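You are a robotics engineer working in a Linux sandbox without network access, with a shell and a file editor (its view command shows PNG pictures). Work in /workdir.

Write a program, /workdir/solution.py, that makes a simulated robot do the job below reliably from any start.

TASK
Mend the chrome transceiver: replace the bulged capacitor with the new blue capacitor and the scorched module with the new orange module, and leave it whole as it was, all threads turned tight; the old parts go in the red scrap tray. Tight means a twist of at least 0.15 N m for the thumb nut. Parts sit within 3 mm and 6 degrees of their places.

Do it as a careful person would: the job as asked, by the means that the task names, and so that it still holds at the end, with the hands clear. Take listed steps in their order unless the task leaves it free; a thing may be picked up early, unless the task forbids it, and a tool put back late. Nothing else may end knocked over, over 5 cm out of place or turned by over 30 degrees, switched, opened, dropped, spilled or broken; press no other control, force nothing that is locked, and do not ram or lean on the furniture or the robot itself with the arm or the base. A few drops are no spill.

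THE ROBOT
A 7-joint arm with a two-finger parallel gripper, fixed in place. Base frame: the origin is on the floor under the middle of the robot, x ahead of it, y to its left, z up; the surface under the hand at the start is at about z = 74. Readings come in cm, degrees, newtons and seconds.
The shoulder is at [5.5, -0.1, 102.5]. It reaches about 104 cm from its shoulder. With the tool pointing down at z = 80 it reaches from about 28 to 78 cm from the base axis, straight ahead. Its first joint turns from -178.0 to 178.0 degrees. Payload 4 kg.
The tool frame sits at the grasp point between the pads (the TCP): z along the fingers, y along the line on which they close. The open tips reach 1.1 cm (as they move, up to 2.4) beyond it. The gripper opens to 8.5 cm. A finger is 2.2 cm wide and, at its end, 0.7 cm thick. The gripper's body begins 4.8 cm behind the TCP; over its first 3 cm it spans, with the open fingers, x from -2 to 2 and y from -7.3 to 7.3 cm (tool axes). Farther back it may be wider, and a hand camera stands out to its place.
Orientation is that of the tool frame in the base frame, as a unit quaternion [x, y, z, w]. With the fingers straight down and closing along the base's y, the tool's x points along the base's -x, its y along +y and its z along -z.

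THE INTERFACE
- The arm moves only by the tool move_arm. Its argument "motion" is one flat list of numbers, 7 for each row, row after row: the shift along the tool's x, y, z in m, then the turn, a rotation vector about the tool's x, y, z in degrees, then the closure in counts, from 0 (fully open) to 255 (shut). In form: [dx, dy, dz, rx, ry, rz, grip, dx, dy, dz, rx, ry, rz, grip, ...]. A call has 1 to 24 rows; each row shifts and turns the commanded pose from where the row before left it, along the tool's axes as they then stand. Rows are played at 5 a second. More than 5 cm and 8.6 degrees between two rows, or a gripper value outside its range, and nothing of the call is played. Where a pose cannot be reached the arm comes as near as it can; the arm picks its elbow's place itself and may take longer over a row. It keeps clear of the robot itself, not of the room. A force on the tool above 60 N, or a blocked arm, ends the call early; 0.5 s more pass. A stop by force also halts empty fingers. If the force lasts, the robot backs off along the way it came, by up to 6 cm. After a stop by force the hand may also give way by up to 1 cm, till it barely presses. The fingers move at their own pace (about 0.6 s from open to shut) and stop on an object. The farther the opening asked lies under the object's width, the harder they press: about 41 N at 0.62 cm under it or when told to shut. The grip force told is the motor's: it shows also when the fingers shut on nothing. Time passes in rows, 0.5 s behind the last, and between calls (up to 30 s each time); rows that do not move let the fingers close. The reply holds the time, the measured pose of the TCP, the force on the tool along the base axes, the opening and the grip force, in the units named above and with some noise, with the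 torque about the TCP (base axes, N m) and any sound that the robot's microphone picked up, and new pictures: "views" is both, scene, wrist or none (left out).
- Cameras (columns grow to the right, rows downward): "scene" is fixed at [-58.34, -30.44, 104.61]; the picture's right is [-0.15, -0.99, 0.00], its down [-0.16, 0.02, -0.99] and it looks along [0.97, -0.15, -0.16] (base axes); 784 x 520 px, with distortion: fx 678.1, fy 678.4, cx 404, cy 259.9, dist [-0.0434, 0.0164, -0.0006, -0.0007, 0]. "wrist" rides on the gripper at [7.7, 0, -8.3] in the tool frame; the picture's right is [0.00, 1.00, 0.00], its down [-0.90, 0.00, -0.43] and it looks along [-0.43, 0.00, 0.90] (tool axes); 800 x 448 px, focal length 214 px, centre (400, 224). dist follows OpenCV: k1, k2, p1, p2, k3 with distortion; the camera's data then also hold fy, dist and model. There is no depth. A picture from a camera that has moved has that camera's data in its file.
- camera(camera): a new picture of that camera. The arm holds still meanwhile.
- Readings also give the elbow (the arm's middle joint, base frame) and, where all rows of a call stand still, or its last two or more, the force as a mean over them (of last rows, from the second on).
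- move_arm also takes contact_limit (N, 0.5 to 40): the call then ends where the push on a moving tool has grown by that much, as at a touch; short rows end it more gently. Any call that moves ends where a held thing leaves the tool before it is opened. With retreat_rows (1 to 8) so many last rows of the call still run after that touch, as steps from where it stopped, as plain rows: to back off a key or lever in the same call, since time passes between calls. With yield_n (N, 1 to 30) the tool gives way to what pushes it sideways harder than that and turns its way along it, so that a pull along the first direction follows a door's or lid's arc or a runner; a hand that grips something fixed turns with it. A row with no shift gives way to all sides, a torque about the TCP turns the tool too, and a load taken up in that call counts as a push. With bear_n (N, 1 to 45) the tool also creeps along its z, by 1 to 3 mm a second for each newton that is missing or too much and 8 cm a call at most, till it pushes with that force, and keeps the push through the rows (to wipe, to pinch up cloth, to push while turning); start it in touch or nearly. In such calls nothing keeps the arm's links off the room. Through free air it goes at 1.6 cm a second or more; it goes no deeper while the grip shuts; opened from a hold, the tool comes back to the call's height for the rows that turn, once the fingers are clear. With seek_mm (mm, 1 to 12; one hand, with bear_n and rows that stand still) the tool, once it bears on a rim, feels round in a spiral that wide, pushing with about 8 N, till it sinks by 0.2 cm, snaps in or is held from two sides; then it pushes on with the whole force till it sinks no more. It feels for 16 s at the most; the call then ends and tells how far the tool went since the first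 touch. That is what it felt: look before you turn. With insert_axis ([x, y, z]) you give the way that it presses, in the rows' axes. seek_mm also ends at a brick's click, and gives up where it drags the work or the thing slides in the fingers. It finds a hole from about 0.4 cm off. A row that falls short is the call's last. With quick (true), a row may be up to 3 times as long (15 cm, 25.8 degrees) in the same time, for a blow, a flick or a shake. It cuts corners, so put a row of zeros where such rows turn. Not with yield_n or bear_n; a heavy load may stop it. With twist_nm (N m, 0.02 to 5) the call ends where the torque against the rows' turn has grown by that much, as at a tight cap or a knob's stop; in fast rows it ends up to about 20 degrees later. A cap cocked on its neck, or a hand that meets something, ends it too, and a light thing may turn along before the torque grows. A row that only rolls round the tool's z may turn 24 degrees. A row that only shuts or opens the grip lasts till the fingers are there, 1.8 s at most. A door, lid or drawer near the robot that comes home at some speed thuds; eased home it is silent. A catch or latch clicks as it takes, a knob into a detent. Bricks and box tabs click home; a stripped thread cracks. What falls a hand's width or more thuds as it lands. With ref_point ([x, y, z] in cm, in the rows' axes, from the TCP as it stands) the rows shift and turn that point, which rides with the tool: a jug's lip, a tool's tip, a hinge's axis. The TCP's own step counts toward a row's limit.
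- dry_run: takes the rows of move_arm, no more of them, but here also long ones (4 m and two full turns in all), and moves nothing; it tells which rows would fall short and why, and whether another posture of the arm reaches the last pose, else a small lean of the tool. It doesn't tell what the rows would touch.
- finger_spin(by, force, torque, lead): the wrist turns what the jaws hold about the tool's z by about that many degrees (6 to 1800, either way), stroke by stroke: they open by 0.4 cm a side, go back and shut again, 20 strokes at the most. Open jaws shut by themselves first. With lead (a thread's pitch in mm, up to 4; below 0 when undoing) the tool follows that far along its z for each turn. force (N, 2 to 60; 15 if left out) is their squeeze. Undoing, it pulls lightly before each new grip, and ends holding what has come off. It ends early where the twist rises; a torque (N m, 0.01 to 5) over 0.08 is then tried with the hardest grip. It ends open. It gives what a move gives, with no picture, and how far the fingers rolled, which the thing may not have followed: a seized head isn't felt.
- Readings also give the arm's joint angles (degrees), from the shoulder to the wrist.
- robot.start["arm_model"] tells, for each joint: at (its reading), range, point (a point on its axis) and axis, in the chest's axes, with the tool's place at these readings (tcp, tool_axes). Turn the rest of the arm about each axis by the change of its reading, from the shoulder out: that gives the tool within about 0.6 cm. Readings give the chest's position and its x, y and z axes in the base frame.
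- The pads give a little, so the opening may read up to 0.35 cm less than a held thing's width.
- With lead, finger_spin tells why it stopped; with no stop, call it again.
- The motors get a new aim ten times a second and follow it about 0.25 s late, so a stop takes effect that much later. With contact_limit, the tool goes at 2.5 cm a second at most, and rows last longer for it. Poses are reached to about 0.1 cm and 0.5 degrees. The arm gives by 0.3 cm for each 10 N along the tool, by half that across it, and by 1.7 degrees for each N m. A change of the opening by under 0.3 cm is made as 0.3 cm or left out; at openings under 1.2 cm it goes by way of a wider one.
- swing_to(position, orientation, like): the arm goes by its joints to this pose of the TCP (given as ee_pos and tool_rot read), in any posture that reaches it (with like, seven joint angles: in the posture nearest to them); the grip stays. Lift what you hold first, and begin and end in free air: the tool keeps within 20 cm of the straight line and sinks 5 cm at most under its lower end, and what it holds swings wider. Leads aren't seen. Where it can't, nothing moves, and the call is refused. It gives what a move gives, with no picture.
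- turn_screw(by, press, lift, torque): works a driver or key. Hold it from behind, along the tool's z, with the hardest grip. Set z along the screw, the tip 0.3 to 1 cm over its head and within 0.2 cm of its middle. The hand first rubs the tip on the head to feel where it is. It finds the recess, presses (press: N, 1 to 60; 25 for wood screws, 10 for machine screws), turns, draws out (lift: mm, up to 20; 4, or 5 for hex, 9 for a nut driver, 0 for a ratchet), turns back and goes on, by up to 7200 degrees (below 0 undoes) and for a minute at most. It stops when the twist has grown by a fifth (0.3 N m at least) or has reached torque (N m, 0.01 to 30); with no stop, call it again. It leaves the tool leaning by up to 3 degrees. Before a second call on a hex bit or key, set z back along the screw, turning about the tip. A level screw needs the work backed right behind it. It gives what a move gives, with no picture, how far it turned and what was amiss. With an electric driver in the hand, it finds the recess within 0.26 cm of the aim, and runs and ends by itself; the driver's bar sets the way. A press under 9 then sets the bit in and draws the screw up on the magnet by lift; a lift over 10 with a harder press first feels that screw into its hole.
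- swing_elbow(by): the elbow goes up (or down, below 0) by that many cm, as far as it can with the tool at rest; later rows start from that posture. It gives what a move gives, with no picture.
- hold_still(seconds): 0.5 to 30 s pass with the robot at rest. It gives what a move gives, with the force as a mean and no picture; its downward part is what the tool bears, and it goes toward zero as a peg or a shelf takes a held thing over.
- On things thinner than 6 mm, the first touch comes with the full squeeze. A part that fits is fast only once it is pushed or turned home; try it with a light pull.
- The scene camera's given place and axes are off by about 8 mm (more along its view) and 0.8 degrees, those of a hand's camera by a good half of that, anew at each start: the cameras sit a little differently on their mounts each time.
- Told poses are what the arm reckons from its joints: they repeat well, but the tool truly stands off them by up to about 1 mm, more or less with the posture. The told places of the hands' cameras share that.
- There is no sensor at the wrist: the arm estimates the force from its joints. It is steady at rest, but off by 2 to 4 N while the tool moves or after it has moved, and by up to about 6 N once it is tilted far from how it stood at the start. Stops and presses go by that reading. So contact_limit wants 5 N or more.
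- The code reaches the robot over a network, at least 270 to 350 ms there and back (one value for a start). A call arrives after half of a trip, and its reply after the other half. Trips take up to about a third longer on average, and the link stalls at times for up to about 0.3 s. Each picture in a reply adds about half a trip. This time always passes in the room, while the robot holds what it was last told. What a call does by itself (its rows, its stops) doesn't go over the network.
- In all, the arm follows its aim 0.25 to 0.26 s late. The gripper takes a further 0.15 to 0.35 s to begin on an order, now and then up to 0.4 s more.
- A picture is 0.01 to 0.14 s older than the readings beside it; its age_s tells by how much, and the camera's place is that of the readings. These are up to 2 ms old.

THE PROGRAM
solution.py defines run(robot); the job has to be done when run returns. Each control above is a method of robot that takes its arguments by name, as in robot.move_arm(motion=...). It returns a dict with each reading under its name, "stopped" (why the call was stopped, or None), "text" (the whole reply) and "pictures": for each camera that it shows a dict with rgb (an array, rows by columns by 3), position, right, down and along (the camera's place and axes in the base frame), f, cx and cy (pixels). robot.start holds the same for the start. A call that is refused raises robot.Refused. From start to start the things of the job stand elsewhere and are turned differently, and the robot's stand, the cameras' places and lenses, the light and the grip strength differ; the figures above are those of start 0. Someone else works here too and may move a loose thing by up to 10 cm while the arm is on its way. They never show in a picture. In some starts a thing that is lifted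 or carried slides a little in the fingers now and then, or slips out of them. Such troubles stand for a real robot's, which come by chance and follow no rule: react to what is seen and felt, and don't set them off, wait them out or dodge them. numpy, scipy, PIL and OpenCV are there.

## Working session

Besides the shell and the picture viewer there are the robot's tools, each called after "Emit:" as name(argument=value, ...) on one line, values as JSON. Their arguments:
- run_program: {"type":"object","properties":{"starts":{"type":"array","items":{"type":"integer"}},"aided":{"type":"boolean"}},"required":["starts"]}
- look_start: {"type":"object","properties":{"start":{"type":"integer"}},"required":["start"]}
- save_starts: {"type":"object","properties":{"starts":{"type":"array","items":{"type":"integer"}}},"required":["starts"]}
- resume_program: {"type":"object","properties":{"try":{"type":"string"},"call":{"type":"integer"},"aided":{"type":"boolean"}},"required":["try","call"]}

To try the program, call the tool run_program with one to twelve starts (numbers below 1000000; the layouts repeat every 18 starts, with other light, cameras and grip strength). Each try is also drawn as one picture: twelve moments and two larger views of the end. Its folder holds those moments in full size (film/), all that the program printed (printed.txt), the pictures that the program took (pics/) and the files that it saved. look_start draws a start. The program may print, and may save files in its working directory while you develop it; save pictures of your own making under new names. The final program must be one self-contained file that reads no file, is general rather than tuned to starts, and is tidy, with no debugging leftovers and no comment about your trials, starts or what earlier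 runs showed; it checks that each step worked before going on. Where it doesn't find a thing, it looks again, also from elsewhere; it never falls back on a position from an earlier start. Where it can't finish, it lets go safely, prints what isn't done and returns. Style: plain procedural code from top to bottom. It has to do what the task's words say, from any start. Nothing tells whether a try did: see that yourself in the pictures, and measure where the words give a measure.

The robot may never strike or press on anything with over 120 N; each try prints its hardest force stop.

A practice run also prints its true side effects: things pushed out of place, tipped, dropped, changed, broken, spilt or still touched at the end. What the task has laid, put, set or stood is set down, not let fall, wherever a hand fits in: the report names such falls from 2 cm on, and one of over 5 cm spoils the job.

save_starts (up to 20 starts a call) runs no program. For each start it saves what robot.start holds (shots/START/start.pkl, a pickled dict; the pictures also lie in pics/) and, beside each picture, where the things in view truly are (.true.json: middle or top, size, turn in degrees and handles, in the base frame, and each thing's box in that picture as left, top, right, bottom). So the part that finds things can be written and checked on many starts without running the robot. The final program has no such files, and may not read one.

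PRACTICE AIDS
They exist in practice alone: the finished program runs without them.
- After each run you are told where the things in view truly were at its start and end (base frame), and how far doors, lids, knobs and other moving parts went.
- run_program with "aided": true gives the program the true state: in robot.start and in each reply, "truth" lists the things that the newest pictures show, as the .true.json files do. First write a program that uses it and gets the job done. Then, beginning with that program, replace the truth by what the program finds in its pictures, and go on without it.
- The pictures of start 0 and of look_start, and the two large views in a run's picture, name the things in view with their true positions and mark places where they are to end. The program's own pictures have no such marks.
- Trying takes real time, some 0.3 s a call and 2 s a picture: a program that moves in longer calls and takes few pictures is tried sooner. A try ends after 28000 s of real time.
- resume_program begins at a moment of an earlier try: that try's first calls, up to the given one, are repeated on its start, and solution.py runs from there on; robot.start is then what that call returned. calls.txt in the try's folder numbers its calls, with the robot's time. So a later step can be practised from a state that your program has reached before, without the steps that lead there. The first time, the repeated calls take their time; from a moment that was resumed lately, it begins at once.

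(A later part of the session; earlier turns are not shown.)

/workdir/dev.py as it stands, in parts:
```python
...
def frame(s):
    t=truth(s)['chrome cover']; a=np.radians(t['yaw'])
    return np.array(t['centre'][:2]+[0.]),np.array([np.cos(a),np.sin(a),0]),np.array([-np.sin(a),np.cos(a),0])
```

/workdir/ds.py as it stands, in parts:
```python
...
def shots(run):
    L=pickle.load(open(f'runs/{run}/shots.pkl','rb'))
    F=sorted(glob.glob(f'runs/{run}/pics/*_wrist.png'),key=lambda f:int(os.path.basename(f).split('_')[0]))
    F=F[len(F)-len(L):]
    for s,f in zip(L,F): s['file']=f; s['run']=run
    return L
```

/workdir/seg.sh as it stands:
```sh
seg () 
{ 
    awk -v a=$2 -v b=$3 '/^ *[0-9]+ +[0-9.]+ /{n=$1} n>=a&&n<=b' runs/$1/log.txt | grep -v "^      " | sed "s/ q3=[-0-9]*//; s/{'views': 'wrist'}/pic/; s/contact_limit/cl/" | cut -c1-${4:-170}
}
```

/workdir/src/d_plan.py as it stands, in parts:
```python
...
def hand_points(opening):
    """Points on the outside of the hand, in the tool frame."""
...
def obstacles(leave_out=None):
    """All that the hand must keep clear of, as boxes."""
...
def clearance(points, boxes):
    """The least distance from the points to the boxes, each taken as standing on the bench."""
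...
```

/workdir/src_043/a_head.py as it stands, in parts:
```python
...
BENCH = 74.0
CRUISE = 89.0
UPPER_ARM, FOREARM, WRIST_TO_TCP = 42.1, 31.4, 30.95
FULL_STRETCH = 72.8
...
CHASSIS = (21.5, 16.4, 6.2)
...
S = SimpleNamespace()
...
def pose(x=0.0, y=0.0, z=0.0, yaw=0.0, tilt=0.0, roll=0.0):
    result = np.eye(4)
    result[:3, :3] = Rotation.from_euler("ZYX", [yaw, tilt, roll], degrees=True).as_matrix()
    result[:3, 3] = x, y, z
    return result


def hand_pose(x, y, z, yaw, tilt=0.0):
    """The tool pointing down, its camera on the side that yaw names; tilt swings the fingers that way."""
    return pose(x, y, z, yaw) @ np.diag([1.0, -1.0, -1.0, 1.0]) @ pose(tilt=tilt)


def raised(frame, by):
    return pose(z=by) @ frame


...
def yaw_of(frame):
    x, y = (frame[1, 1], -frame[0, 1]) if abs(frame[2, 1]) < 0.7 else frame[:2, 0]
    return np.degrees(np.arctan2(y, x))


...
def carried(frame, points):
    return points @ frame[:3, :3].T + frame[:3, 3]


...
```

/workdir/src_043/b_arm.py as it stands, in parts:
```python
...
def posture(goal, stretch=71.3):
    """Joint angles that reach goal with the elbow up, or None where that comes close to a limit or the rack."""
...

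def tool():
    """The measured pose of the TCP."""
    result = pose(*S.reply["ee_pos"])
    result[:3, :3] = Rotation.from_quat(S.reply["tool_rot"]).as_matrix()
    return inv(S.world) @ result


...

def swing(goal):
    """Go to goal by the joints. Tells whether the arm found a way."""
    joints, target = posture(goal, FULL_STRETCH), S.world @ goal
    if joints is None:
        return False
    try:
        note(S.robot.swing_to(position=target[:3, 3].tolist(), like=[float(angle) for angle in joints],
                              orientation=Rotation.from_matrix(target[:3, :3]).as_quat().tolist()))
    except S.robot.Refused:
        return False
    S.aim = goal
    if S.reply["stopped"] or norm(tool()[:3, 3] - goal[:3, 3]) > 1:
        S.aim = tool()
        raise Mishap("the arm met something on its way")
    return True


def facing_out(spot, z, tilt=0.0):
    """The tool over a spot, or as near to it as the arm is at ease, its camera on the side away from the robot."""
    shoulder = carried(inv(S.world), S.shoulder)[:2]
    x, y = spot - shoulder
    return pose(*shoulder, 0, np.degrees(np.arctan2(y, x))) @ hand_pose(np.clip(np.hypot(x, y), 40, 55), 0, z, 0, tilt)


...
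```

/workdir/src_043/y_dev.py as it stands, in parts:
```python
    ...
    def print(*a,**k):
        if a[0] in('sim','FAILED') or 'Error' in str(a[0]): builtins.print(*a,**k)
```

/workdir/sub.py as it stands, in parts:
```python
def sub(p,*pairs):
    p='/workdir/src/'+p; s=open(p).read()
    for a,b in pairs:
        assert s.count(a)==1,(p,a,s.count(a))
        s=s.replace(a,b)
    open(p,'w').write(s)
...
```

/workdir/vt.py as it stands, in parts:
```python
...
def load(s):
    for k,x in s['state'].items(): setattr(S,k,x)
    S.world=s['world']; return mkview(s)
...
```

```bash
cd /workdir && . ./seg.sh; seg 045_start145 40 66 200; ls runs/044_start145; sed -n 1,75p runs/044_start145/calls.txt | cut -c1-250
```

```text
  40  107.8 swing  -4.10 -22.41  89.02 y  90 l  6 w8.53 F[0 0 0]  
  41  109.0 move_  -4.10 -22.41  89.00 y  90 l  6 w8.53 F[0 0 0] pic 
  42  111.6 swing   5.93 -22.43  89.03 y  90 l  6 w8.53 F[ 1  1 -1]  
  43  112.8 move_   5.90 -22.42  89.03 y  90 l  6 w8.53 F[ 1  1 -1] pic 
  44  115.2 swing  15.45 -22.81  89.02 y  89 l  6 w8.53 F[1 1 0]  
  45  116.4 move_  15.41 -22.79  89.05 y  89 l  6 w8.53 F[1 1 0] pic 
  46  121.2 swing -14.30 -21.99  88.99 y  88 l  6 w8.53 F[2 1 0]  
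  47  122.5 move_ -14.27 -21.99  88.98 y  88 l  6 w8.53 F[2 1 0] pic 
   locate new capacitor 2.11 -15.64 74.90 yaw 178.5 moved 0.0 err -0.00 -0.12 0.00 dyaw -0.7 tilt 90/90
>> seize new capacitor
>> free_spot new capacitor
  48  124.6 move_ -14.27 -21.99  88.98 y  88 l  6 w3.04 F[2 1 0]  
   cover (array([-0., -0., 81.]), -135.0) [-16.8, 13.4, -1.4, 125.4, 5.6, 36.2, -35.7]
  49  129.8 swing  -0.52 -15.57  89.02 y 178 l 35 w3.04 F[0 0 0]  
   cover (array([-0., -0., 81.]), -135.0) [-17.4, 30.5, 0.1, 110.4, 34.5, 62.6, 38.3]
  50  131.5 move_  -0.48 -15.62  80.33 y 178 l 35 w3.04 F[ 0 -1 -1]  
   cover (array([-0., -0., 81.]), -135.0) [-15.9, 41.3, 2.3, 113.5, 38.5, 50.9, 29.6]
  51  134.6 move_  -0.48 -15.57  76.83 y 178 l 35 w3.04 F[0 0 0] {'cl': 6} 
   cover (array([-0., -0., 81.]), -135.0) [-15.2, 46.0, 3.5, 113.8, 40.3, 46.2, 26.4]
  52  136.7 move_  -0.48 -15.57  76.84 y 178 l 35 w1.80 F[0 0 0]  
   cover (array([-0., -0., 81.]), -135.0) [-15.2, 46.0, 3.5, 113.9, 40.3, 46.2, 26.4]
  53  138.6 move_  -0.53 -15.66  88.97 y 178 l 35 w1.80 F[ 0  0 -1]  
   cover (array([-0., -0., 81.]), -135.0) [-17.3, 30.4, 0.3, 110.6, 34.3, 62.4, 38.3]
>> park new capacitor
>> free_spot new capacitor
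  54  140.4 move_  -0.54 -15.58  89.04 y 178 l 35 w1.80 F[ 0  0 -1] pic 
   cover (array([-0., -0., 81.]), -135.0) [-17.2, 30.4, 0.4, 110.5, 34.3, 62.6, 38.3]
   inhand lifted new capacitor [ 0.01 -0.08 -0.  ] tilt 90/90 dyaw -0.7 w 1.8
  55  148.5 swing  28.66   7.03  88.94 y 150 l 55 w1.80 F[ 3 -1  1]  
   cover (array([-0., -0., 81.]), -135.0) [-93.3, 66.9, -2.3, 46.1, -49.5, 89.1, 118.0]
  56  150.4 move_  28.69   7.06  80.11 y 150 l 55 w1.80 F[ 2 -1  0]  
   cover (array([-0., -0., 81.]), -135.0) [-93.5, 74.5, -2.8, 46.0, -49.1, 84.3, 123.6]
  57  156.3 move_  28.73   7.01  76.40 y 150 l 55 w1.80 F[ 2 -1  2] {'cl': 6} STOP
   cover (array([-0., -0., 81.]), -135.0) [-93.1, 78.2, -1.6, 44.5, -50.3, 83.4, 125.7]
   set_down new capacitor -0.20
  58  158.0 move_  28.72   7.02  76.40 y 150 l 55 w2.84 F[ 2 -1  1]  
   cover (array([-0., -0., 81.]), -135.0) [-93.1, 78.2, -1.6, 44.5, -50.3, 83.4, 125.7]
  59  159.9 move_  28.76   7.00  89.08 y 150 l 55 w2.84 F[ 3 -1  2]  
   cover (array([-0., -0., 81.]), -135.0) [-93.4, 66.7, -2.5, 46.1, -49.1, 89.1, 117.8]
  60  166.0 swing  21.95  -0.80  88.99 y  90 l  6 w2.84 F[ 1 -1  1]  
   cover (array([-0., -0., 81.]), -135.0) [-68.8, 36.7, 0.6, 84.8, -3.5, 53.0, 26.1]
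  61  167.8 move_  21.95  -0.80  88.97 y  90 l  6 w2.84 F[ 2 -1  1] pic 
   cover (array([-0., -0., 81.]), -135.0) [-68.9, 36.8, 0.6, 84.8, -3.5, 53.1, 26.1]
  62  170.2 swing  32.02  -0.83  88.99 y  90 l  6 w2.84 F[1 1 0]  
   cover (array([-0., -0., 81.]), -135.0) [-78.2, 42.6, 0.6, 73.2, -4.3, 59.3, 35.5]
  63  171.9 move_  32.01  -0.83  88.99 y  90 l  6 w2.84 F[1 1 0] pic 
   cover (array([-0., -0., 81.]), -135.0) [-78.2, 42.6, 0.6, 73.2, -4.3, 59.3, 35.5]
   locate new capacitor 27.03 8.07 74.00 yaw -170.0 moved 0.1 err -0.06 -0.05 0.00 dyaw 35.9 tilt 0/0
  64  173.7 move_  32.05  -0.79  92.94 y  90 l  6 w2.84 F[1 0 0]  
   cover (array([-0., -0., 81.]), -135.0) [-78.1, 40.4, 0.9, 69.6, -4.2, 65.1, 35.1]
calls.txt
film
film.png
pics
printed.txt
solution.py
1 1.1 s move_arm
2 9.1 s swing_to
3 10.3 s move_arm
4 13.8 s swing_to
5 15.0 s move_arm
6 20.9 s swing_to
7 22.2 s move_arm
8 31.7 s swing_to
9 33.0 s move_arm
10 37.3 s swing_to
11 38.5 s move_arm
12 41.8 s swing_to
13 43.0 s move_arm
14 47.1 s swing_to
15 48.4 s move_arm
16 51.1 s swing_to
17 52.3 s move_arm
18 55.0 s swing_to
19 56.3 s move_arm
20 70.0 s swing_to
21 71.2 s move_arm
22 73.1 s swing_to
23 74.3 s move_arm
24 76.8 s swing_to
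25 78.0 s move_arm
26 80.3 s swing_to
27 81.6 s move_arm
28 85.7 s swing_to
29 87.0 s move_arm
30 89.7 s swing_to
31 90.9 s move_arm
32 93.7 s swing_to
33 94.9 s move_arm
34 97.3 s swing_to
35 98.5 s move_arm
36 103.2 s swing_to
37 104.4 s move_arm
38 107.3 s swing_to
39 108.5 s move_arm
40 111.1 s swing_to
41 112.4 s move_arm
42 115.0 s swing_to
43 116.3 s move_arm
44 118.8 s swing_to
45 120.0 s move_arm
46 124.6 s swing_to
47 125.8 s move_arm
48 128.2 s move_arm
49 132.9 s swing_to
50 134.2 s move_arm
51 136.8 s move_arm
52 138.4 s move_arm
53 139.8 s move_arm
54 147.0 s swing_to
55 148.4 s move_arm
56 153.8 s move_arm
57 155.2 s move_arm
58 156.7 s move_arm
59 162.3 s swing_to
60 163.5 s move_arm
61 165.3 s swing_to
62 166.6 s move_arm
63 169.6 s swing_to
64 170.8 s move_arm
65 172.6 s move_arm
66 174.5 s swing_to
67 175.5 s move_arm
68 178.1 s move_arm
69 254.0 s finger_spin
70 255.2 s move_arm
71 264.7 s swing_to
72 265.9 s move_arm
73 267.4 s move_arm
74 269.3 s swing_to
75 270.3 s move_arm
```

```bash
cd /workdir && cat rp.py | head -40; python - <<'E'
import pickle,numpy as np,glob
f=sorted(glob.glob('shots/*/start.pkl'))
print(len(f),f[:3])
s=pickle.load(open(f[0],'rb'))
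print(s['arm_model']); print(s['chest position'],s['chest axes'])
E
ls runs/045_start145
```

```text
# replay recorded shots through the current vision code
from vt import *
import vt,re,sys
exec(open('/workdir/src/e_job.py').read())
Q=[]; VIEWS=[]
def nxt(*a,**k):
    s=Q.pop(0); keep=S.place; v=mkview(s); VIEWS.append(v); return v
vt.open_to=lambda w:None; vt.look=nxt; vt.snap=nxt; vt.travel=lambda g:None
OUT=[]
_settle=settle
def settle2(views,name,kind,frame):
    r=_settle(views,name,kind,frame); OUT.append('%s/t%.0f %.2f'%(kind[:10],tip_of(frame),r[1])); return r
vt.settle=settle2
_cot=colour_on_top
def cot(v,n,F):
    r=_cot(v,n,F); OUT.append('col t%.0f %.2f'%(tip_of(F),r)); return r
vt.colour_on_top=cot
def tr(s,name,near):
    c=[(norm(carried(inv(S.world),np.array(t['centre']))-near),t) for t in s['truth'] or [] if t['name']==TN[name] and 'centre' in t]
    if not c: return np.full(3,np.nan),{'tilt':None,'yaw':0}
    t=min(c,key=lambda a:a[0])[1]
    return carried(inv(S.world),np.array(t['centre'])),t
def at(run,call,tag):
    L=shots(run); i=[k for k,s in enumerate(L) if s['call']>=call and s['tag'].startswith(tag)][0]
    S.bare=np.load(f'runs/{run}/bare.npy')
    a=[s for s in L[:i] if s['tag'].startswith('find_chassis')][-1]; va=load(a); e=va,places()
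    load(L[i]); S.earlier=e; Q[:]=L[i:]; VIEWS.clear(); OUT.clear(); return L[i]
def report(s,name,F):
    if F is None: print('   none',OUT); return
    c,t=tr(s,name,middle_of(name,F)); print('   true',c,'err',middle_of(name,F)-c,'tilt',t['tilt'],round(tip_of(F)),'z',F[:3,2],OUT)
def try_grasp(name,F,grasps,rooms=(1.2,.6)):
    S.missed=[]; t0=time.process_time()
    try: g,o=best_grasp(name,F,grasps,rooms); print('   grasp',show(g.goal),'lean %.0f w %.1f o %.1f cost %.2f %.0fs'%(lean_of(g.goal),g.width,o,g.cost,time.process_time()-t0)); return g
    except Mishap as e: print('  ',e)
def meas(run,call,name,radius=12):
    s=at(run,call,'measure'); print(run,s['call'],name)
    near=middle_of(name,S.place[name]) if name in S.place else camera_of(mkview(s))[:3,3]
    c,t=tr(s,name,near)
    F=measure(name,c[:2],radius); report(s,name,F)
    if F is not None: try_grasp(name,F,[*useful_grasps(name,F),*plain_grasps(name,F)])
18 ['shots/0/start.pkl', 'shots/1/start.pkl', 'shots/10/start.pkl']
{'at': [-84.13, 21.23, 0.46, 86.05, -0.24, 72.76, -95.57], 'range': [[-175.0, 175.0], [-126.0, 126.0], [-175.0, 175.0], [2.0, 145.0], [-175.0, 175.0], [-117.0, 117.0], [-175.0, 175.0]], 'point': [[6.0, 0.0, -12.84], [5.47, -0.05, 0.0], [5.61, -7.7, 19.61], [7.02, -15.21, 39.22], [9.53, -34.97, 33.03], [10.5, -45.04, 29.88], [10.53, -45.02, 13.13]], 'axis': [[0.0, 0.0, 1.0], [0.9948, 0.1023, 0.0], [-0.037, 0.3602, -0.9322], [0.9955, 0.0949, -0.0029], [-0.0898, 0.9506, 0.297], [0.9956, 0.0937, 0.0011], [-0.001, -0.0008, 1.0]], 'slides': [False, False, False, False, False, False, False], 'tcp': [10.55, -45.01, -1.07], 'tool_axes': [[-1.0, 0.0034, -0.001], [0.0034, 1.0, 0.0009], [0.001, 0.0008, -1.0]]}
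[0.0, 0.0, 102.47] [[1.0, -0.0002, 0.0], [0.0002, 1.0, 0.0], [0.0, 0.0, 1.0]]
bare.npy
calls.txt
film
film.png
log.txt
pics
printed.txt
shots.pkl
solution.py
```

```bash
cd /workdir && cat > t24.py <<'E'
from rp import *
import pickle
st=pickle.load(open('shots/1/start.pkl','rb'))
M=st['arm_model']; chest=np.array(st['chest position'])
def fk(q):
    T=np.eye(4)
    for a,p,ax,x in zip(M['at'],M['point'],M['axis'],q):
        R=Rotation.from_rotvec(np.array(ax)*(x-a),degrees=True).as_matrix(); A=np.eye(4); A[:3,:3]=R; A[:3,3]=np.array(p)-R@p
        T=T@A
    E=np.eye(4); E[:3,:3]=np.array(M['tool_axes']).T; E[:3,3]=M['tcp']
    return pose(*chest)@T@E
if __name__=='__main__':
    L=shots('045_start145'); s=[s for s in L if s['call']==54][0]; load(s)
    print(S.shoulder, chest+M['point'][1])
    for a,b in [([-16.8, 13.4, -1.4, 125.4, 5.6, 36.2, -35.7],[-17.4, 30.5, 0.1, 110.4, 34.5, 62.6, 38.3]),([-17.2, 30.4, 0.4, 110.5, 34.3, 62.6, 38.3],[-93.3, 66.9, -2.3, 46.1, -49.5, 89.1, 118.0]),([-93.4, 66.7, -2.5, 46.1, -49.1, 89.1, 117.8],[-68.8, 36.7, 0.6, 84.8, -3.5, 53.0, 26.1])]:
        print()
        for u in np.linspace(0,1,11):
            T=inv(S.world)@pose(*(S.shoulder-chest-M['point'][1]))@fk(np.array(a)*(1-u)+np.array(b)*u)
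            P=carried(T,hand_points(1.8))
            print('%.1f'%u,np.round(T[:3,3],1),'low %.1f'%P[:,2].min(),'clear %.1f'%clearance(P,obstacles()))
E
python t24.py
```

```text
[  5.61  -0.37 102.48] [  5.45  -0.05 102.47]

0.0 [-14.1 -21.6  89. ] low 86.5 clear 13.8
0.1 [-12.9 -21.3  88.6] low 86.0 clear 13.0
0.2 [-11.6 -20.9  88.3] low 85.6 clear 12.3
0.3 [-10.3 -20.4  88. ] low 85.3 clear 11.7
0.4 [ -8.9 -19.9  87.9] low 85.1 clear 11.1
0.5 [ -7.5 -19.3  87.8] low 85.0 clear 10.5
0.6 [ -6.1 -18.6  87.9] low 85.0 clear 10.0
0.7 [ -4.6 -17.9  88. ] low 85.1 clear 9.4
0.8 [ -3.2 -17.   88.2] low 85.4 clear 8.9
0.9 [ -1.8 -16.1  88.6] low 85.8 clear 8.4
1.0 [ -0.5 -15.2  89. ] low 86.4 clear 8.1

0.0 [ -0.4 -15.3  89. ] low 86.4 clear 8.2
0.1 [  0.5 -14.8  87.4] low 84.6 clear 6.6
0.2 [  1.1 -13.7  85.9] low 83.0 clear 4.8
0.3 [  1.7 -11.9  84.6] low 81.6 clear 2.7
0.4 [ 2.6 -9.4 83.6] low 80.7 clear 0.6
0.5 [ 4.1 -6.3 83.1] low 80.3 clear 0.1
0.6 [ 6.6 -2.7 83.1] low 80.1 clear -0.1
0.7 [10.3  0.9 83.7] low 80.7 clear -0.9
0.8 [15.3  4.1 84.9] low 82.0 clear 3.3
0.9 [21.5  6.4 86.7] low 84.0 clear 8.2
1.0 [28.8  7.4 89. ] low 86.7 clear 11.0

0.0 [28.9  7.3 89.1] low 86.8 clear 11.1
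0.1 [27.4  7.  88.2] low 85.6 clear 10.0
0.2 [26.2  6.4 87.5] low 84.7 clear 9.2
0.3 [25.2  5.6 86.9] low 84.0 clear 8.2
0.4 [24.3  4.7 86.6] low 83.6 clear 7.5
0.5 [23.7  3.7 86.5] low 83.5 clear 7.3
0.6 [23.2  2.8 86.6] low 83.7 clear 7.5
0.7 [22.9  1.8 86.9] low 84.1 clear 7.9
0.8 [22.6  1.  87.4] low 84.7 clear 8.5
0.9 [22.3  0.2 88.1] low 85.5 clear 9.3
1.0 [22.  -0.4 89. ] low 86.5 clear 10.3
```

```bash
cd /workdir && cat > t25.py <<'E'
from rp import *
import glob,re,os,collections
def tool_at(joints):
    heading, lift, twist, elbow, roll, bend, spin = joints
    arm = pose(*S.shoulder, heading, lift) @ pose(0, 0, UPPER_ARM, -twist, elbow) @ pose(0, 0, FOREARM, -roll, bend)
    return inv(S.world) @ arm @ pose(0, 0, WRIST_TO_TCP, 180 - spin)
def path(a,b,n=11): return [tool_at(q) for q in np.linspace(a,b,n)]
def low(a,b): return min(F[2,3] for F in path(a,b,21))
rows=[]
for d in sorted(glob.glob('runs/04[0-35]_*')):
    r=os.path.basename(d)
    if not os.path.exists(d+'/shots.pkl'): continue
    L=shots(r); s=L[-1]
    for k,x in s['state'].items(): setattr(S,k,x)
    if not hasattr(S,'leftmost'): S.leftmost=180
    first=[x['call'] for x in L if x['tag'].startswith('survey') or 'survey' in x['tag']]
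    if not first: continue
    prev=None
    for line in open(d+'/log.txt'):
        m=re.match(r' *(\d+) +[\d.]+ (\w+) +(\S+) +(\S+) +(\S+) y *(\S+) l *(\d+) w',line)
        if not m: continue
        n,kind=int(m[1]),m[2]; x,y,z,yaw,l=map(float,m.groups()[2:])
        cur=(x,y,z,yaw,l)
        if kind=='swing' and prev and n>first[0]:
            for sa in ((1,) if prev[4] in(0,1,5,6,7,14) else (1,-1)):
                for sb in ((1,) if l in(0,1,5,6,7,14) else (1,-1)):
                    A=hand_pose(*prev[:4],sa*prev[4]); B=hand_pose(*cur[:4],sb*l)
                    a,b=posture(A,FULL_STRETCH+.3),posture(B,FULL_STRETCH+.3)
                    if a is None or b is None: continue
                    assert norm(tool_at(a)-A)<1e-6
                    P=path(a,b); lowest=min(P,key=lambda F:F[2,3]); sag=CRUISE-lowest[2,3]
                    res=None
                    if sag>1.2:
                        V=raised(lowest,1.5*sag); v=posture(V,FULL_STRETCH)
                        res='none' if v is None else round(CRUISE-min(low(a,v),low(v,b)),1)
                    near=min(clearance(np.array([F[:3,3]*(1,1,0)+(0,0,75)]),[(S.chassis,*CHASSIS)]) for F in P if CRUISE-F[2,3]>=min(1.2,sag))
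                    rows.append((r,n,sag,res,near,prev,cur))
        prev=cur
s=np.array([x[2] for x in rows]); print(len(rows),len({x[0] for x in rows}),[(t,int((s>t).sum())) for t in (0.5,1,1.2,1.5,2,2.5,3,4,5,6)])
print(collections.Counter(x[3] for x in rows))
for x in sorted(rows,key=lambda x:-x[2])[:45]: print(x[0],x[1],'%.1f'%x[2],x[3],'near %.0f'%x[4],x[5],x[6])
print()
for x in rows:
    if x[3]=='none': print(x[0],x[1],'%.1f'%x[2],x[3],'near %.0f'%x[4],x[5],x[6])
E
python t25.py
```

```text
2589 19 [(0.5, 201), (1, 155), (1.2, 135), (1.5, 117), (2, 81), (2.5, 70), (3, 52), (4, 42), (5, 34), (6, 22)]
Counter({None: 2454, np.float64(0.2): 44, np.float64(0.1): 38, np.float64(0.3): 24, np.float64(0.0): 16, np.float64(0.4): 7, np.float64(0.5): 4, np.float64(0.6): 2})
043_start141 86 9.1 0.1 near 6 (28.9, -8.51, 88.96, -93.0, 42.0) (27.12, -5.98, 89.04, -0.0, 48.0)
043_start142 55 8.8 0.4 near 6 (28.52, -4.47, 89.04, -89.0, 42.0) (29.64, -2.88, 88.98, 150.0, 48.0)
043_start143 111 8.7 0.2 near 19 (27.58, -6.45, 89.03, -155.0, 35.0) (30.63, -5.99, 88.97, 151.0, 55.0)
040_start133 55 8.6 0.0 near 11 (29.53, -8.32, 89.04, 68.0, 28.0) (29.72, -16.01, 88.99, 150.0, 62.0)
040_start126 55 7.8 0.0 near 5 (17.46, -13.69, 89.0, 88.0, 35.0) (23.74, -17.0, 89.02, 151.0, 55.0)
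040_start129 261 7.7 0.1 near 9 (8.74, -15.31, 88.97, -59.0, 42.0) (9.83, -13.98, 89.0, -180.0, 48.0)
043_start136 55 7.7 0.0 near 10 (26.87, -15.22, 89.02, 104.0, 35.0) (29.69, -5.03, 89.04, 150.0, 55.0)
043_start139 55 7.5 0.6 near 10 (29.81, -8.82, 88.97, -37.0, 35.0) (28.97, -5.69, 88.95, 120.0, 55.0)
043_start135 55 7.5 0.3 near 7 (24.46, -2.57, 89.05, 146.0, 28.0) (29.0, -3.71, 88.99, 120.0, 62.0)
040_start129 416 7.5 0.1 near 6 (13.12, -17.42, 89.04, -91.0, 28.0) (-25.03, -15.95, 89.04, -0.0, 62.0)
040_start131 55 7.4 0.3 near 14 (22.22, -14.9, 88.99, 161.0, 35.0) (22.72, -17.02, 89.03, 150.0, 55.0)
043_start137 55 7.0 0.2 near 14 (27.04, -5.79, 88.99, 151.0, 35.0) (29.85, -5.08, 89.0, 150.0, 55.0)
040_start128 94 6.9 0.2 near 11 (11.47, -16.05, 89.0, -178.0, 35.0) (14.67, -17.04, 88.95, 150.0, 55.0)
043_start137 55 6.7 0.6 near 13 (27.04, -5.79, 88.99, 151.0, 35.0) (29.85, -5.08, 89.0, 150.0, 55.0)
040_start129 55 6.7 0.4 near -3 (-19.03, -0.68, 89.01, -150.0, 42.0) (9.86, -13.99, 89.0, -180.0, 48.0)
040_start126 271 6.6 0.0 near 7 (-22.82, -14.3, 89.0, -125.0, 42.0) (20.07, -14.4, 88.95, -60.0, 48.0)
040_start131 55 6.6 0.5 near 13 (22.22, -14.9, 88.99, 161.0, 35.0) (22.72, -17.02, 89.03, 150.0, 55.0)
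043_start141 388 6.5 0.2 near 10 (-1.42, -16.26, 89.0, -171.0, 35.0) (-28.54, -15.85, 89.05, 30.0, 55.0)
040_start133 533 6.3 0.1 near 4 (24.9, -15.92, 88.9, 180.0, 35.0) (14.85, -2.99, 88.97, 179.0, 55.0)
040_start131 520 6.3 0.5 near 10 (-5.77, -14.88, 89.0, -0.0, 28.0) (-11.28, -17.04, 89.0, 0.0, 62.0)
040_start130 259 6.2 0.3 near 14 (21.36, -16.22, 88.99, -6.0, 35.0) (25.32, -15.01, 89.03, -30.0, 55.0)
040_start134 111 6.1 0.3 near 10 (7.82, -17.0, 89.0, -146.0, 42.0) (9.88, -14.0, 89.01, -180.0, 48.0)
043_start140 55 5.9 0.2 near 7 (27.89, -17.52, 89.01, -59.0, 42.0) (-9.86, -14.01, 89.0, -0.0, 48.0)
043_start141 388 5.9 0.4 near 10 (-1.42, -16.26, 89.0, -171.0, 35.0) (-28.54, -15.85, 89.05, 30.0, 55.0)
040_start131 520 5.8 0.4 near 9 (-5.77, -14.88, 89.0, -0.0, 28.0) (-11.28, -17.04, 89.0, 0.0, 62.0)
045_start145 55 5.8 0.4 near 1 (-0.54, -15.58, 89.04, 178.0, 35.0) (28.66, 7.03, 88.94, 150.0, 55.0)
040_start132 86 5.8 0.2 near 12 (5.84, -15.85, 89.01, 170.0, 35.0) (22.91, -15.98, 88.96, 180.0, 55.0)
045_start145 55 5.7 0.2 near -4 (-0.54, -15.58, 89.04, 178.0, 35.0) (28.66, 7.03, 88.94, 150.0, 55.0)
040_start134 328 5.7 0.2 near 10 (8.22, -16.27, 89.04, -10.0, 42.0) (8.92, -14.95, 89.01, -180.0, 48.0)
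040_start130 383 5.7 0.3 near 15 (25.36, -16.0, 89.0, -1.0, 35.0) (22.64, -16.05, 88.98, 179.0, 55.0)
040_start130 409 5.5 0.1 near 14 (19.49, -15.81, 88.99, 180.0, 35.0) (24.36, -16.02, 88.96, 180.0, 55.0)
040_start133 282 5.5 0.2 near 9 (-23.34, -13.55, 89.02, -153.0, 42.0) (26.57, -16.93, 88.99, 150.0, 48.0)
040_start130 409 5.3 0.3 near 15 (19.49, -15.81, 88.99, 180.0, 35.0) (24.36, -16.02, 88.96, 180.0, 55.0)
040_start130 383 5.2 0.1 near 17 (25.36, -16.0, 89.0, -1.0, 35.0) (22.64, -16.05, 88.98, 179.0, 55.0)
040_start134 328 5.0 0.2 near 9 (8.22, -16.27, 89.04, -10.0, 42.0) (8.92, -14.95, 89.01, -180.0, 48.0)
040_start130 259 4.8 0.3 near 14 (21.36, -16.22, 88.99, -6.0, 35.0) (25.32, -15.01, 89.03, -30.0, 55.0)
043_start140 55 4.8 0.2 near 9 (27.89, -17.52, 89.01, -59.0, 42.0) (-9.86, -14.01, 89.0, -0.0, 48.0)
040_start128 94 4.7 0.4 near 10 (11.47, -16.05, 89.0, -178.0, 35.0) (14.67, -17.04, 88.95, 150.0, 55.0)
040_start133 282 4.7 0.2 near 6 (-23.34, -13.55, 89.02, -153.0, 42.0) (26.57, -16.93, 88.99, 150.0, 48.0)
040_start133 533 4.5 0.3 near 10 (24.9, -15.92, 88.9, 180.0, 35.0) (14.85, -2.99, 88.97, 179.0, 55.0)
043_start136 55 4.3 0.4 near 13 (26.87, -15.22, 89.02, 104.0, 35.0) (29.69, -5.03, 89.04, 150.0, 55.0)
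040_start133 55 4.2 0.5 near 18 (29.53, -8.32, 89.04, 68.0, 28.0) (29.72, -16.01, 88.99, 150.0, 62.0)
040_start132 86 4.0 0.2 near 10 (5.84, -15.85, 89.01, 170.0, 35.0) (22.91, -15.98, 88.96, 180.0, 55.0)
040_start133 60 3.8 0.5 near 18 (29.71, -16.03, 89.07, 150.0, 62.0) (23.02, -21.78, 89.0, 90.0, 6.0)
040_start129 261 3.5 0.2 near 7 (8.74, -15.31, 88.97, -59.0, 42.0) (9.83, -13.98, 89.0, -180.0, 48.0)
```

```bash
cd /workdir && cp -r src src_044 && cat sub.py && python - <<'E'
from sub import sub
sub('src/a_head.py',("CRUISE = 89.0\n","CRUISE, SAG = 89.0, 1.2\n"))
sub('src/b_arm.py',
('''def tool():
    """The measured pose of the TCP."""''','''def tool_at(joints):
    """The pose of the TCP at these joint angles."""
    heading, lift, twist, elbow, roll, bend, spin = joints
    wrist = pose(*S.shoulder, heading, lift) @ pose(0, 0, UPPER_ARM, -twist, elbow) @ pose(0, 0, FOREARM, -roll, bend)
    return inv(S.world) @ wrist @ pose(0, 0, WRIST_TO_TCP, 180 - spin)


def tool():
    """The measured pose of the TCP."""'''),
('''def swing(goal):
    """Go to goal by the joints. Tells whether the arm found a way."""''','''def swing_leg(goal):
    """Go to goal by the joints, in one sweep. Tells whether the arm found a way."""'''),
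('''def facing_out(spot''','''def swing(goal):
    """Go to goal by the joints, by way of a higher stop where the tool would sag. Tells whether the arm found a way."""
    joints = posture(goal, FULL_STRETCH)
    if joints is None:
        return False
    lowest = min(map(tool_at, np.linspace(S.reply["joint angles"], joints, 11)[1:-1]), key=lambda frame: frame[2, 3])
    sag = CRUISE - lowest[2, 3]
    return (sag < SAG or swing_leg(raised(lowest, 1.5 * sag))) and swing_leg(goal)


def facing_out(spot'''))
E
./build.sh; diff -r src_044 src; grep -n "swing" src/*.py | grep -v '"""'
```

```text
def sub(p,*pairs):
    p='/workdir/src/'+p; s=open(p).read()
    for a,b in pairs:
        assert s.count(a)==1,(p,a,s.count(a))
        s=s.replace(a,b)
    open(p,'w').write(s)
def between(p,a,b,new):
    p='/workdir/src/'+p; s=open(p).read(); i=s.index(a); j=s.index(b,i) if b else len(s)
    open(p,'w').write(s[:i]+new+s[j:])
src/b_arm.py:79:def swing(goal):
src/b_arm.py:85:        note(S.robot.swing_to(position=target[:3, 3].tolist(), like=[float(angle) for angle in joints],
src/b_arm.py:106:    if swing(goal):
src/b_arm.py:112:        if not swing(stage):Traceback (most recent call last):
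  File "<stdin>", line 2, in <module>
  File "/workdir/sub.py", line 2, in sub
    p='/workdir/src/'+p; s=open(p).read()
                           ~~~~^^^
FileNotFoundError: [Errno 2] No such file or directory: '/workdir/src/src/a_head.py'
```

```bash
cd /workdir && for r in runs/044_start14[458] runs/044_start15[235]; do echo $r; cat $r/printed.txt; done; cat ev.py; cat fin.py
```

```text
runs/044_start144
the fingers did not get the new capacitor: trying again
the cover slipped out of the fingers: trying again
the new module slipped out of the fingers: trying again
the new module had to be drawn into the open: trying again
runs/044_start145
the fingers did not get the new capacitor: trying again
runs/044_start148
the old module slipped out of the fingers: trying again
runs/044_start152
the speaker slipped out of the fingers: trying again
runs/044_start153
the fingers did not get the can: trying again
runs/044_start155
the fingers did not get the new capacitor: trying again
import sys,re,numpy as np
for r in sys.argv[1:]:
    print('==',r); t=''
    for l in open(f'runs/{r}/log.txt'):
        m=re.match(r' *(\d+) +([\d.]+) ',l)
        if m: t=m.group(1)
        if 'inhand' in l:
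            m=re.search(r'\[(.*)\] tilt (\d+)/(\d+) dyaw (\S+)',l)
            if not m: print(t,l.strip()); continue
            d=np.array(m.group(1).split(),float)
            if np.abs(d).max()>0.22 or abs(int(m.group(2))-int(m.group(3)))>3 or (abs(float(m.group(4)))>2.5 and not('nut' in l or 'capac' in l)): print(t,l.strip())
        elif l.startswith('!!') and not any(k in l for k in('stand_up',)): print(t,l.strip())
        elif l.startswith(('   locate','   chassis')):
            m=re.search(r'moved (\S+) err (\S+) (\S+) (\S+)',l)
            if not m or float(m.group(1))>0.6 or max(abs(float(x)) for x in m.groups()[1:])>0.22: print(t,l.strip())
        elif 'leant' in l or 'thud' in l: print(l.strip()[:200])
# checks on a final-build run from its pictures alone
from vt import *
import glob,sys,re
def pics(run):
    out=[]
    for f in sorted(glob.glob(f'runs/{run}/pics/*_wrist.png'),key=lambda f:int(f.split('/')[-1].split('_')[0])):
        p=json.load(open(f[:-3]+'json')); told=np.eye(4); told[:3]=np.column_stack([p[k] for k in('right','down','along','position')])
        out.append((int(f.split('/')[-1].split('_')[0]),f,told,p))
    return out
CAM=np.array([[0,-.9,-.43,7.7],[1,0,0,0],[0,-.43,.9,-8.3],[0,0,0,1]])
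def view(e):
    n,f,told,p=e
    return SimpleNamespace(rgb=cv2.imread(f)[:,:,::-1].astype(np.float32),told=told,focal=p['f'],tones={},middle=np.array([p['cx'],p['cy']])-.5,opening=5.0,from_tool=inv(CAM),n=n)
def setup(run):
    P=pics(run); S.mount=np.eye(4); S.gains=np.ones(3,np.float32); S.bench=None
    i=[k for k,e in enumerate(P) if abs(e[2][2,3]-104)<.3][0]
    T=P[i+3][2]; S.world=pose(*P[i][2][:2,3],0,np.degrees(np.arctan2(T[1,0],T[0,0])))
    V=[view(e) for e in P[i:i+5]]; balance_colours(V[0])
    _,F=search(V[0],'cover',pose(z=78.8),14,range(-30,30,2)); F,q=fit_outline(V,'cover',F,(12,8,4,2,2),calibrate=True)
    S.world=at_height(S.world@F,0); out=[]
    for e in P[i+5:]:
        C=inv(S.world)@e[2]
        if abs(C[2,3]-102)<.4 and norm(C[:2,3])<3.5: out.append(view(e))
    return out,P
def chassis(v):
    a=search(v,'chassis',pose(z=74),4,range(-8,9,2)); kind='chassis'
    if a[0]<.4: a=search(v,'cover',pose(z=78.8),4,range(-8,9,2)); kind='cover'
    F,q=fit_outline([v],kind,a[1],(8,4,2)); return kind,at_height(F,74)
def flat(v,F,z,cell=.05,w=22,h=11):
    g=ground_grid((-w/2,-h/2+1.2),cell,(int(h/cell),int(w/cell)),z)[::-1]
    im=sample(v.rgb*S.gains,pixels_of(v,carried(F,g))); return (255*np.clip(im/255,0,1)**.7).astype(np.uint8)[:,:,::-1].copy()
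if __name__=='__main__':
    ims=[]
    for run in sys.argv[1:]:
        V,P=setup(run); R=[(v,*chassis(v)) for v in V]; prev=R[0][2]; msg=[]
        for v,k,F in R:
            if gap_between(F,prev)>.3 or abs(yaw_of(F)-yaw_of(prev))>1: msg.append('pic %d %s'%(v.n,show(F)))
            prev=F
        print(run,'chassis moves:',msg)
        O=[r for r in R if r[1]=='chassis']; row=[]
        def inside(v,F,name,kind):
            G,q=fit_outline([v],kind,F@pose(*PARTS[name].seat),(3,2)); D=inv(F@pose(*PARTS[name].seat))@G
            return '%s %.2f %4.1f q%.1f'%(name.split()[-1][:4],norm(D[:2,3]),0 if is_round(name) else yaw_of(D),q)
        def best(name,kind):
            c=[(search(v,kind,F@pose(*PARTS[name].seat),.3,[0])[0],i) for i,(v,k,F) in enumerate(O)]
            top=max(c)[0]; return O[max(i for s,i in c if s>.8*top)]
        v,k,F=[r for r in O if np.abs(flat(r[0],r[2],4.1)[60:160,250:350].astype(float)-flat(O[-1][0],O[-1][2],4.1)[60:160,250:350]).mean()>14][-1]; a=flat(v,F,3.4); txt=[inside(v,F,'new capacitor','new capacitor'),inside(v,F,'new module','new module')]
        v,k,F=O[-1]; b=flat(v,F,4.6); txt+=[inside(v,F,'can','can'),inside(v,F,'speaker','speaker')]
        print('   ',' | '.join(txt)); cv2.putText(a,run[-3:],(4,22),0,.8,(255,255,255),2); ims+=[a,b]
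    grid(ims,4)
```

```bash
cd /workdir && python - <<'E'
from sub import sub
sub('a_head.py',("CRUISE = 89.0\n","CRUISE, SAG = 89.0, 1.2\n"))
sub('b_arm.py',
('''def tool():
    """The measured pose of the TCP."""''','''def tool_at(joints):
    """The pose of the TCP at these joint angles."""
    heading, lift, twist, elbow, roll, bend, spin = joints
    wrist = pose(*S.shoulder, heading, lift) @ pose(0, 0, UPPER_ARM, -twist, elbow) @ pose(0, 0, FOREARM, -roll, bend)
    return inv(S.world) @ wrist @ pose(0, 0, WRIST_TO_TCP, 180 - spin)


def tool():
    """The measured pose of the TCP."""'''),
('''def swing(goal):
    """Go to goal by the joints. Tells whether the arm found a way."""''','''def swing_leg(goal):
    """Go to goal by the joints, in one sweep. Tells whether the arm found a way."""'''),
('''def facing_out(spot''','''def swing(goal):
    """Go to goal by the joints, by way of a higher stop where the tool would sag. Tells whether the arm found a way."""
    joints = posture(goal, FULL_STRETCH)
    if joints is None:
        return False
    lowest = min(map(tool_at, np.linspace(S.reply["joint angles"], joints, 11)[1:-1]), key=lambda frame: frame[2, 3])
    sag = CRUISE - lowest[2, 3]
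    return (sag < SAG or swing_leg(raised(lowest, 1.5 * sag))) and swing_leg(goal)


def facing_out(spot'''))
E
./build.sh; diff -r src_044 src; cat > t26.py <<'E'
from rp import *
L=shots('045_start145'); s=[s for s in L if s['call']==54][0]; load(s)
for q in ([-17.2, 30.4, 0.4, 110.5, 34.3, 62.6, 38.3],[-15.2, 46.0, 3.5, 113.8, 40.3, 46.2, 26.4],[-93.3, 66.9, -2.3, 46.1, -49.5, 89.1, 118.0]): print(np.round(tool_at(q)[:3,3],2),round(yaw_of(tool_at(q))))
E
python t26.py
```

```text
diff -r src_044/a_head.py src/a_head.py
17c17
< CRUISE = 89.0
---
> CRUISE, SAG = 89.0, 1.2
diff -r src_044/b_arm.py src/b_arm.py
19a20,26
> def tool_at(joints):
>     """The pose of the TCP at these joint angles."""
>     heading, lift, twist, elbow, roll, bend, spin = joints
>     wrist = pose(*S.shoulder, heading, lift) @ pose(0, 0, UPPER_ARM, -twist, elbow) @ pose(0, 0, FOREARM, -roll, bend)
>     return inv(S.world) @ wrist @ pose(0, 0, WRIST_TO_TCP, 180 - spin)
> 
> 
79,80c86,87
< def swing(goal):
<     """Go to goal by the joints. Tells whether the arm found a way."""
---
> def swing_leg(goal):
>     """Go to goal by the joints, in one sweep. Tells whether the arm found a way."""
93a101,110
> 
> 
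> def swing(goal):
>     """Go to goal by the joints, by way of a higher stop where the tool would sag. Tells whether the arm found a way."""
>     joints = posture(goal, FULL_STRETCH)
>     if joints is None:
>         return False
>     lowest = min(map(tool_at, np.linspace(S.reply["joint angles"], joints, 11)[1:-1]), key=lambda frame: frame[2, 3])
>     sag = CRUISE - lowest[2, 3]
>     return (sag < SAG or swing_leg(raised(lowest, 1.5 * sag))) and swing_leg(goal)
[  0.12 -15.59  89.11] -2
[  0.19 -15.49  76.96] -1
[29.31  6.97 88.93] -30
```

Emit:
run_program(starts=[145,144,155,153,156,157,158,159], aided=true)

```text
start 145: the program ran to its end; ended at 1700 s after 428 calls; force stops 0; side effects: none; picture: runs/046_start145/film.png
truly, at the start (base frame, cm): chrome cover middle [43.0, -35.9, 81.0], turned -135.0 degrees; blue capacitor middle [31.4, -25.6, 74.9], turned -136.0 degrees; orange module middle [13.5, -47.5, 75.2], turned 123.0 degrees; thumb nut middle [49.2, -29.7, 81.4], turned -135.0 degrees; thumb nut middle [36.8, -42.2, 81.4], turned -135.0 degrees; red scrap tray top [30.6, -49.9, 74.4], turned -148.0 degrees
truly, at the end (base frame, cm): chrome cover middle [42.9, -36.0, 81.0], turned -135.0 degrees; thumb nut middle [49.2, -29.7, 81.4], turned -73.0 degrees; thumb nut middle [36.7, -42.2, 81.4], turned -79.0 degrees; bulged capacitor middle [29.4, -50.5, 75.7], turned 140.0 degrees; scorched module middle [32.7, -48.5, 75.6], turned -148.0 degrees; red scrap tray top [30.6, -49.9, 74.4], turned -148.0 degrees; transceiver chassis middle [42.5, -35.5, 77.7], turned -135.0 degrees; transceiver leaflet middle [63.0, -49.5, 87.3], turned -139.0 degrees; red scrap tray middle [30.6, -49.9, 75.1], turned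 -148.0 degrees
sim 1700.0 real 1164 cpu 42

start 144: the program ran to its end; ended at 2299 s after 642 calls; force stops 0; side effects: none; picture: runs/046_start144/film.png
truly, at the start (base frame, cm): chrome cover middle [35.9, -43.0, 81.0], turned -135.0 degrees; blue capacitor middle [13.0, -44.6, 74.9], turned 133.0 degrees; orange module middle [26.3, -52.7, 75.2], turned 77.0 degrees; thumb nut middle [42.1, -36.8, 81.4], turned -135.0 degrees; thumb nut middle [29.7, -49.2, 81.4], turned -135.0 degrees; red scrap tray top [18.7, -59.4, 74.4], turned 58.0 degrees; transceiver chassis middle [35.5, -42.5, 77.7], turned -135.0 degrees; red scrap tray middle [18.7, -59.4, 75.1], turned 58.0 degrees; transceiver leaflet middle [56.5, -59.1, 87.3], turned -152.0 degrees
truly, at the end (base frame, cm): chrome cover middle [35.9, -43.0, 81.0], turned -135.0 degrees; thumb nut middle [42.1, -36.8, 81.4], turned 18.0 degrees; thumb nut middle [29.7, -49.2, 81.4], turned -178.0 degrees; bulged capacitor middle [19.4, -57.9, 75.7], turned 148.0 degrees; scorched module middle [17.3, -61.5, 75.6], turned -122.0 degrees; red scrap tray top [18.7, -59.4, 74.4], turned 58.0 degrees; transceiver chassis middle [35.4, -42.5, 77.7], turned -135.0 degrees; transceiver leaflet middle [56.5, -59.1, 87.3], turned -152.0 degrees; red scrap tray middle [18.7, -59.4, 75.1], turned 58.0 degrees
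the new capacitor slipped out of the fingers: trying again
the fingers did not get the new capacitor: trying again
the speaker slipped out of the fingers: trying again
sim 2298.6 real 1459 cpu 75

start 155: the program ran to its end; ended at 1761 s after 457 calls; force stops 0; side effects: none; picture: runs/046_start155/film.png
truly, at the start (base frame, cm): chrome cover middle [43.0, 50.1, 81.0], turned -45.0 degrees; blue capacitor middle [58.4, 25.5, 74.9], turned -75.0 degrees; orange module middle [38.7, 33.2, 75.2], turned 21.0 degrees; thumb nut middle [36.8, 56.3, 81.4], turned -45.0 degrees; thumb nut middle [49.2, 43.8, 81.4], turned -45.0 degrees; red scrap tray top [61.4, 38.0, 74.4], turned -45.0 degrees; red scrap tray middle [61.4, 38.0, 75.1], turned -45.0 degrees; transceiver chassis middle [42.5, 49.6, 77.7], turned -45.0 degrees; short bubble sheet middle [68.4, 21.1, 74.2], its own corners [[55.0, 17.5, 74.2], [64.9, 7.6, 74.2], [81.9, 24.6, 74.2], [72.0, 34.5, 74.2]], 100% lying open
truly, at the end (base frame, cm): chrome cover middle [43.1, 50.1, 81.0], turned -45.0 degrees; thumb nut middle [36.8, 56.3, 81.4], turned 25.0 degrees; thumb nut middle [49.2, 43.8, 81.4], turned -41.0 degrees; bulged capacitor middle [61.0, 38.4, 75.7], turned -105.0 degrees; scorched module middle [63.8, 35.5, 75.6], turned -45.0 degrees; red scrap tray top [61.4, 38.0, 74.4], turned -45.0 degrees; transceiver chassis middle [42.5, 49.6, 77.7], turned -45.0 degrees; transceiver leaflet middle [57.0, 73.6, 87.3], turned -34.0 degrees; red scrap tray middle [61.4, 38.0, 75.1], turned -45.0 degrees
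the fingers did not get the new module: trying again
sim 1760.9 real 1195 cpu 49

start 153: the program ran to its end; ended at 1712 s after 430 calls; force stops 0; side effects: none; picture: runs/046_start153/film.png
truly, at the start (base frame, cm): chrome cover middle [46.5, -46.5, 81.0], turned -135.0 degrees; blue capacitor middle [26.3, -62.3, 74.9], turned -169.0 degrees; orange module middle [33.8, -37.5, 75.2], turned 141.0 degrees; thumb nut middle [52.7, -40.3, 81.4], turned -135.0 degrees; thumb nut middle [40.3, -52.8, 81.4], turned -135.0 degrees; red scrap tray top [36.8, -63.3, 74.4], turned 55.0 degrees; transceiver chassis middle [46.1, -46.1, 77.7], turned -135.0 degrees; red scrap tray middle [36.8, -63.3, 75.1], turned 55.0 degrees; short bubble sheet middle [17.5, -72.0, 74.2], its own corners [[14.0, -58.6, 74.2], [4.1, -68.4, 74.2], [21.1, -85.4, 74.2], [31.0, -75.5, 74.2]], 100% lying open
truly, at the end (base frame, cm): chrome cover middle [46.5, -46.6, 81.0], turned -135.0 degrees; thumb nut middle [52.8, -40.3, 81.4], turned 108.0 degrees; thumb nut middle [40.3, -52.7, 81.4], turned 30.0 degrees; bulged capacitor middle [38.2, -61.3, 75.7], turned -125.0 degrees; scorched module middle [35.4, -65.3, 75.6], turned -125.0 degrees; red scrap tray top [36.8, -63.3, 74.4], turned 55.0 degrees; transceiver chassis middle [46.1, -46.1, 77.7], turned -135.0 degrees; transceiver leaflet middle [72.6, -54.9, 87.3], turned -131.0 degrees; red scrap tray middle [36.8, -63.3, 75.1], turned 55.0 degrees
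sim 1711.8 real 1136 cpu 43

start 156: the program ran to its end; ended at 1785 s after 475 calls; force stops 0; side effects: none; picture: runs/046_start156/film.png
truly, at the start (base frame, cm): chrome cover middle [43.0, -50.1, 81.0], turned -135.0 degrees; blue capacitor middle [55.8, -39.5, 74.9], turned -115.0 degrees; orange module middle [21.4, -50.4, 75.2], turned 123.0 degrees; thumb nut middle [49.2, -43.9, 81.4], turned -135.0 degrees; thumb nut middle [36.8, -56.3, 81.4], turned -135.0 degrees; red scrap tray top [31.0, -65.1, 74.4], turned 26.0 degrees
truly, at the end (base frame, cm): chrome cover middle [43.0, -49.9, 81.0], turned -135.0 degrees; thumb nut middle [49.1, -43.7, 81.4], turned -31.0 degrees; thumb nut middle [36.7, -56.2, 81.4], turned -138.0 degrees; bulged capacitor middle [32.2, -64.3, 75.7], turned 116.0 degrees; scorched module middle [28.7, -66.2, 75.6], turned -154.0 degrees; red scrap tray top [31.0, -65.1, 74.4], turned 26.0 degrees; transceiver chassis middle [42.5, -49.5, 77.7], turned -135.0 degrees; red scrap tray middle [31.0, -65.1, 75.1], turned 26.0 degrees; transceiver leaflet middle [54.8, -76.1, 87.3], turned -133.0 degrees
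the fingers came down on something: trying again
sim 1785.0 real 1204 cpu 47

start 157: the program ran to its end; ended at 1787 s after 442 calls; force stops 0; side effects: none; picture: runs/046_start157/film.png
truly, at the start (base frame, cm): chrome cover middle [35.9, -43.0, 81.0], turned -135.0 degrees; blue capacitor middle [10.0, -57.6, 74.9], turned 8.0 degrees; orange module middle [6.8, -50.4, 75.2], turned -122.0 degrees; thumb nut middle [42.1, -36.8, 81.4], turned -135.0 degrees; thumb nut middle [29.7, -49.2, 81.4], turned -135.0 degrees; red scrap tray top [23.9, -61.4, 74.4], turned -135.0 degrees; short bubble sheet middle [6.9, -68.4, 74.2], its own corners [[3.4, -55.0, 74.2], [-6.5, -64.9, 74.2], [10.4, -81.9, 74.2], [20.3, -72.0, 74.2]], 100% lying open; red scrap tray middle [23.9, -61.4, 75.1], turned -135.0 degrees
truly, at the end (base frame, cm): chrome cover middle [36.1, -43.0, 81.0], turned -135.0 degrees; thumb nut middle [42.2, -36.7, 81.4], turned -92.0 degrees; thumb nut middle [29.8, -49.2, 81.4], turned 27.0 degrees; bulged capacitor middle [24.1, -61.1, 75.7], turned 165.0 degrees; scorched module middle [21.3, -63.8, 75.6], turned -135.0 degrees; red scrap tray top [23.9, -61.4, 74.4], turned -135.0 degrees; transceiver chassis middle [35.5, -42.5, 77.7], turned -135.0 degrees; transceiver leaflet middle [47.1, -68.6, 87.3], turned -126.0 degrees; red scrap tray middle [23.9, -61.4, 75.1], turned -135.0 degrees
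sim 1786.6 real 1229 cpu 45

start 158: the program ran to its end; ended at 1742 s after 434 calls; force stops 0; side effects: none; picture: runs/046_start158/film.png
truly, at the start (base frame, cm): chrome cover middle [43.0, 50.1, 81.0], turned -45.0 degrees; blue capacitor middle [50.7, 19.5, 74.9], turned 76.0 degrees; orange module middle [46.9, 24.7, 75.2], turned -142.0 degrees; thumb nut middle [36.8, 56.3, 81.4], turned -45.0 degrees; thumb nut middle [49.2, 43.8, 81.4], turned -45.0 degrees; red scrap tray top [58.1, 36.1, 74.4], turned -64.0 degrees; transceiver chassis middle [42.5, 49.6, 77.7], turned -45.0 degrees; red scrap tray middle [58.1, 36.1, 75.1], turned -64.0 degrees
truly, at the end (base frame, cm): chrome cover middle [43.0, 50.0, 81.0], turned -45.0 degrees; thumb nut middle [36.8, 56.3, 81.4], turned 18.0 degrees; thumb nut middle [49.2, 43.8, 81.4], turned -105.0 degrees; bulged capacitor middle [58.8, 34.7, 75.7], turned -4.0 degrees; scorched module middle [57.0, 38.3, 75.6], turned -64.0 degrees; red scrap tray top [58.1, 36.1, 74.4], turned -64.0 degrees; transceiver chassis middle [42.5, 49.6, 77.7], turned -45.0 degrees; transceiver leaflet middle [68.0, 64.6, 87.3], turned -47.0 degrees; red scrap tray middle [58.1, 36.1, 75.1], turned -64.0 degrees
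sim 1741.6 real 1173 cpu 45

start 159: the program ran to its end; ended at 1905 s after 480 calls; force stops 0; side effects: none; picture: runs/046_start159/film.png
truly, at the start (base frame, cm): chrome cover middle [50.1, -50.1, 81.0], turned -135.0 degrees; blue capacitor middle [18.7, -59.2, 74.9], turned -77.0 degrees; orange module middle [40.0, -40.6, 75.2], turned 61.0 degrees; thumb nut middle [56.3, -43.9, 81.4], turned -135.0 degrees; thumb nut middle [43.8, -56.3, 81.4], turned -135.0 degrees; red scrap tray top [40.5, -66.8, 74.4], turned 123.0 degrees; transceiver chassis middle [49.6, -49.6, 77.7], turned -135.0 degrees
truly, at the end (base frame, cm): chrome cover middle [50.1, -50.1, 81.0], turned -135.0 degrees; thumb nut middle [56.3, -43.8, 81.4], turned -95.0 degrees; thumb nut middle [43.8, -56.3, 81.4], turned 69.0 degrees; bulged capacitor middle [39.2, -64.6, 75.7], turned 123.0 degrees; scorched module middle [42.1, -68.9, 75.6], turned 124.0 degrees; red scrap tray top [40.5, -66.8, 74.4], turned 123.0 degrees; transceiver chassis middle [49.6, -49.6, 77.7], turned -135.0 degrees; transceiver leaflet middle [75.5, -58.5, 87.3], turned -145.0 degrees; red scrap tray middle [40.5, -66.8, 75.1], turned 123.0 degrees
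the fingers did not get the cover: trying again
sim 1904.8 real 1282 cpu 53
```

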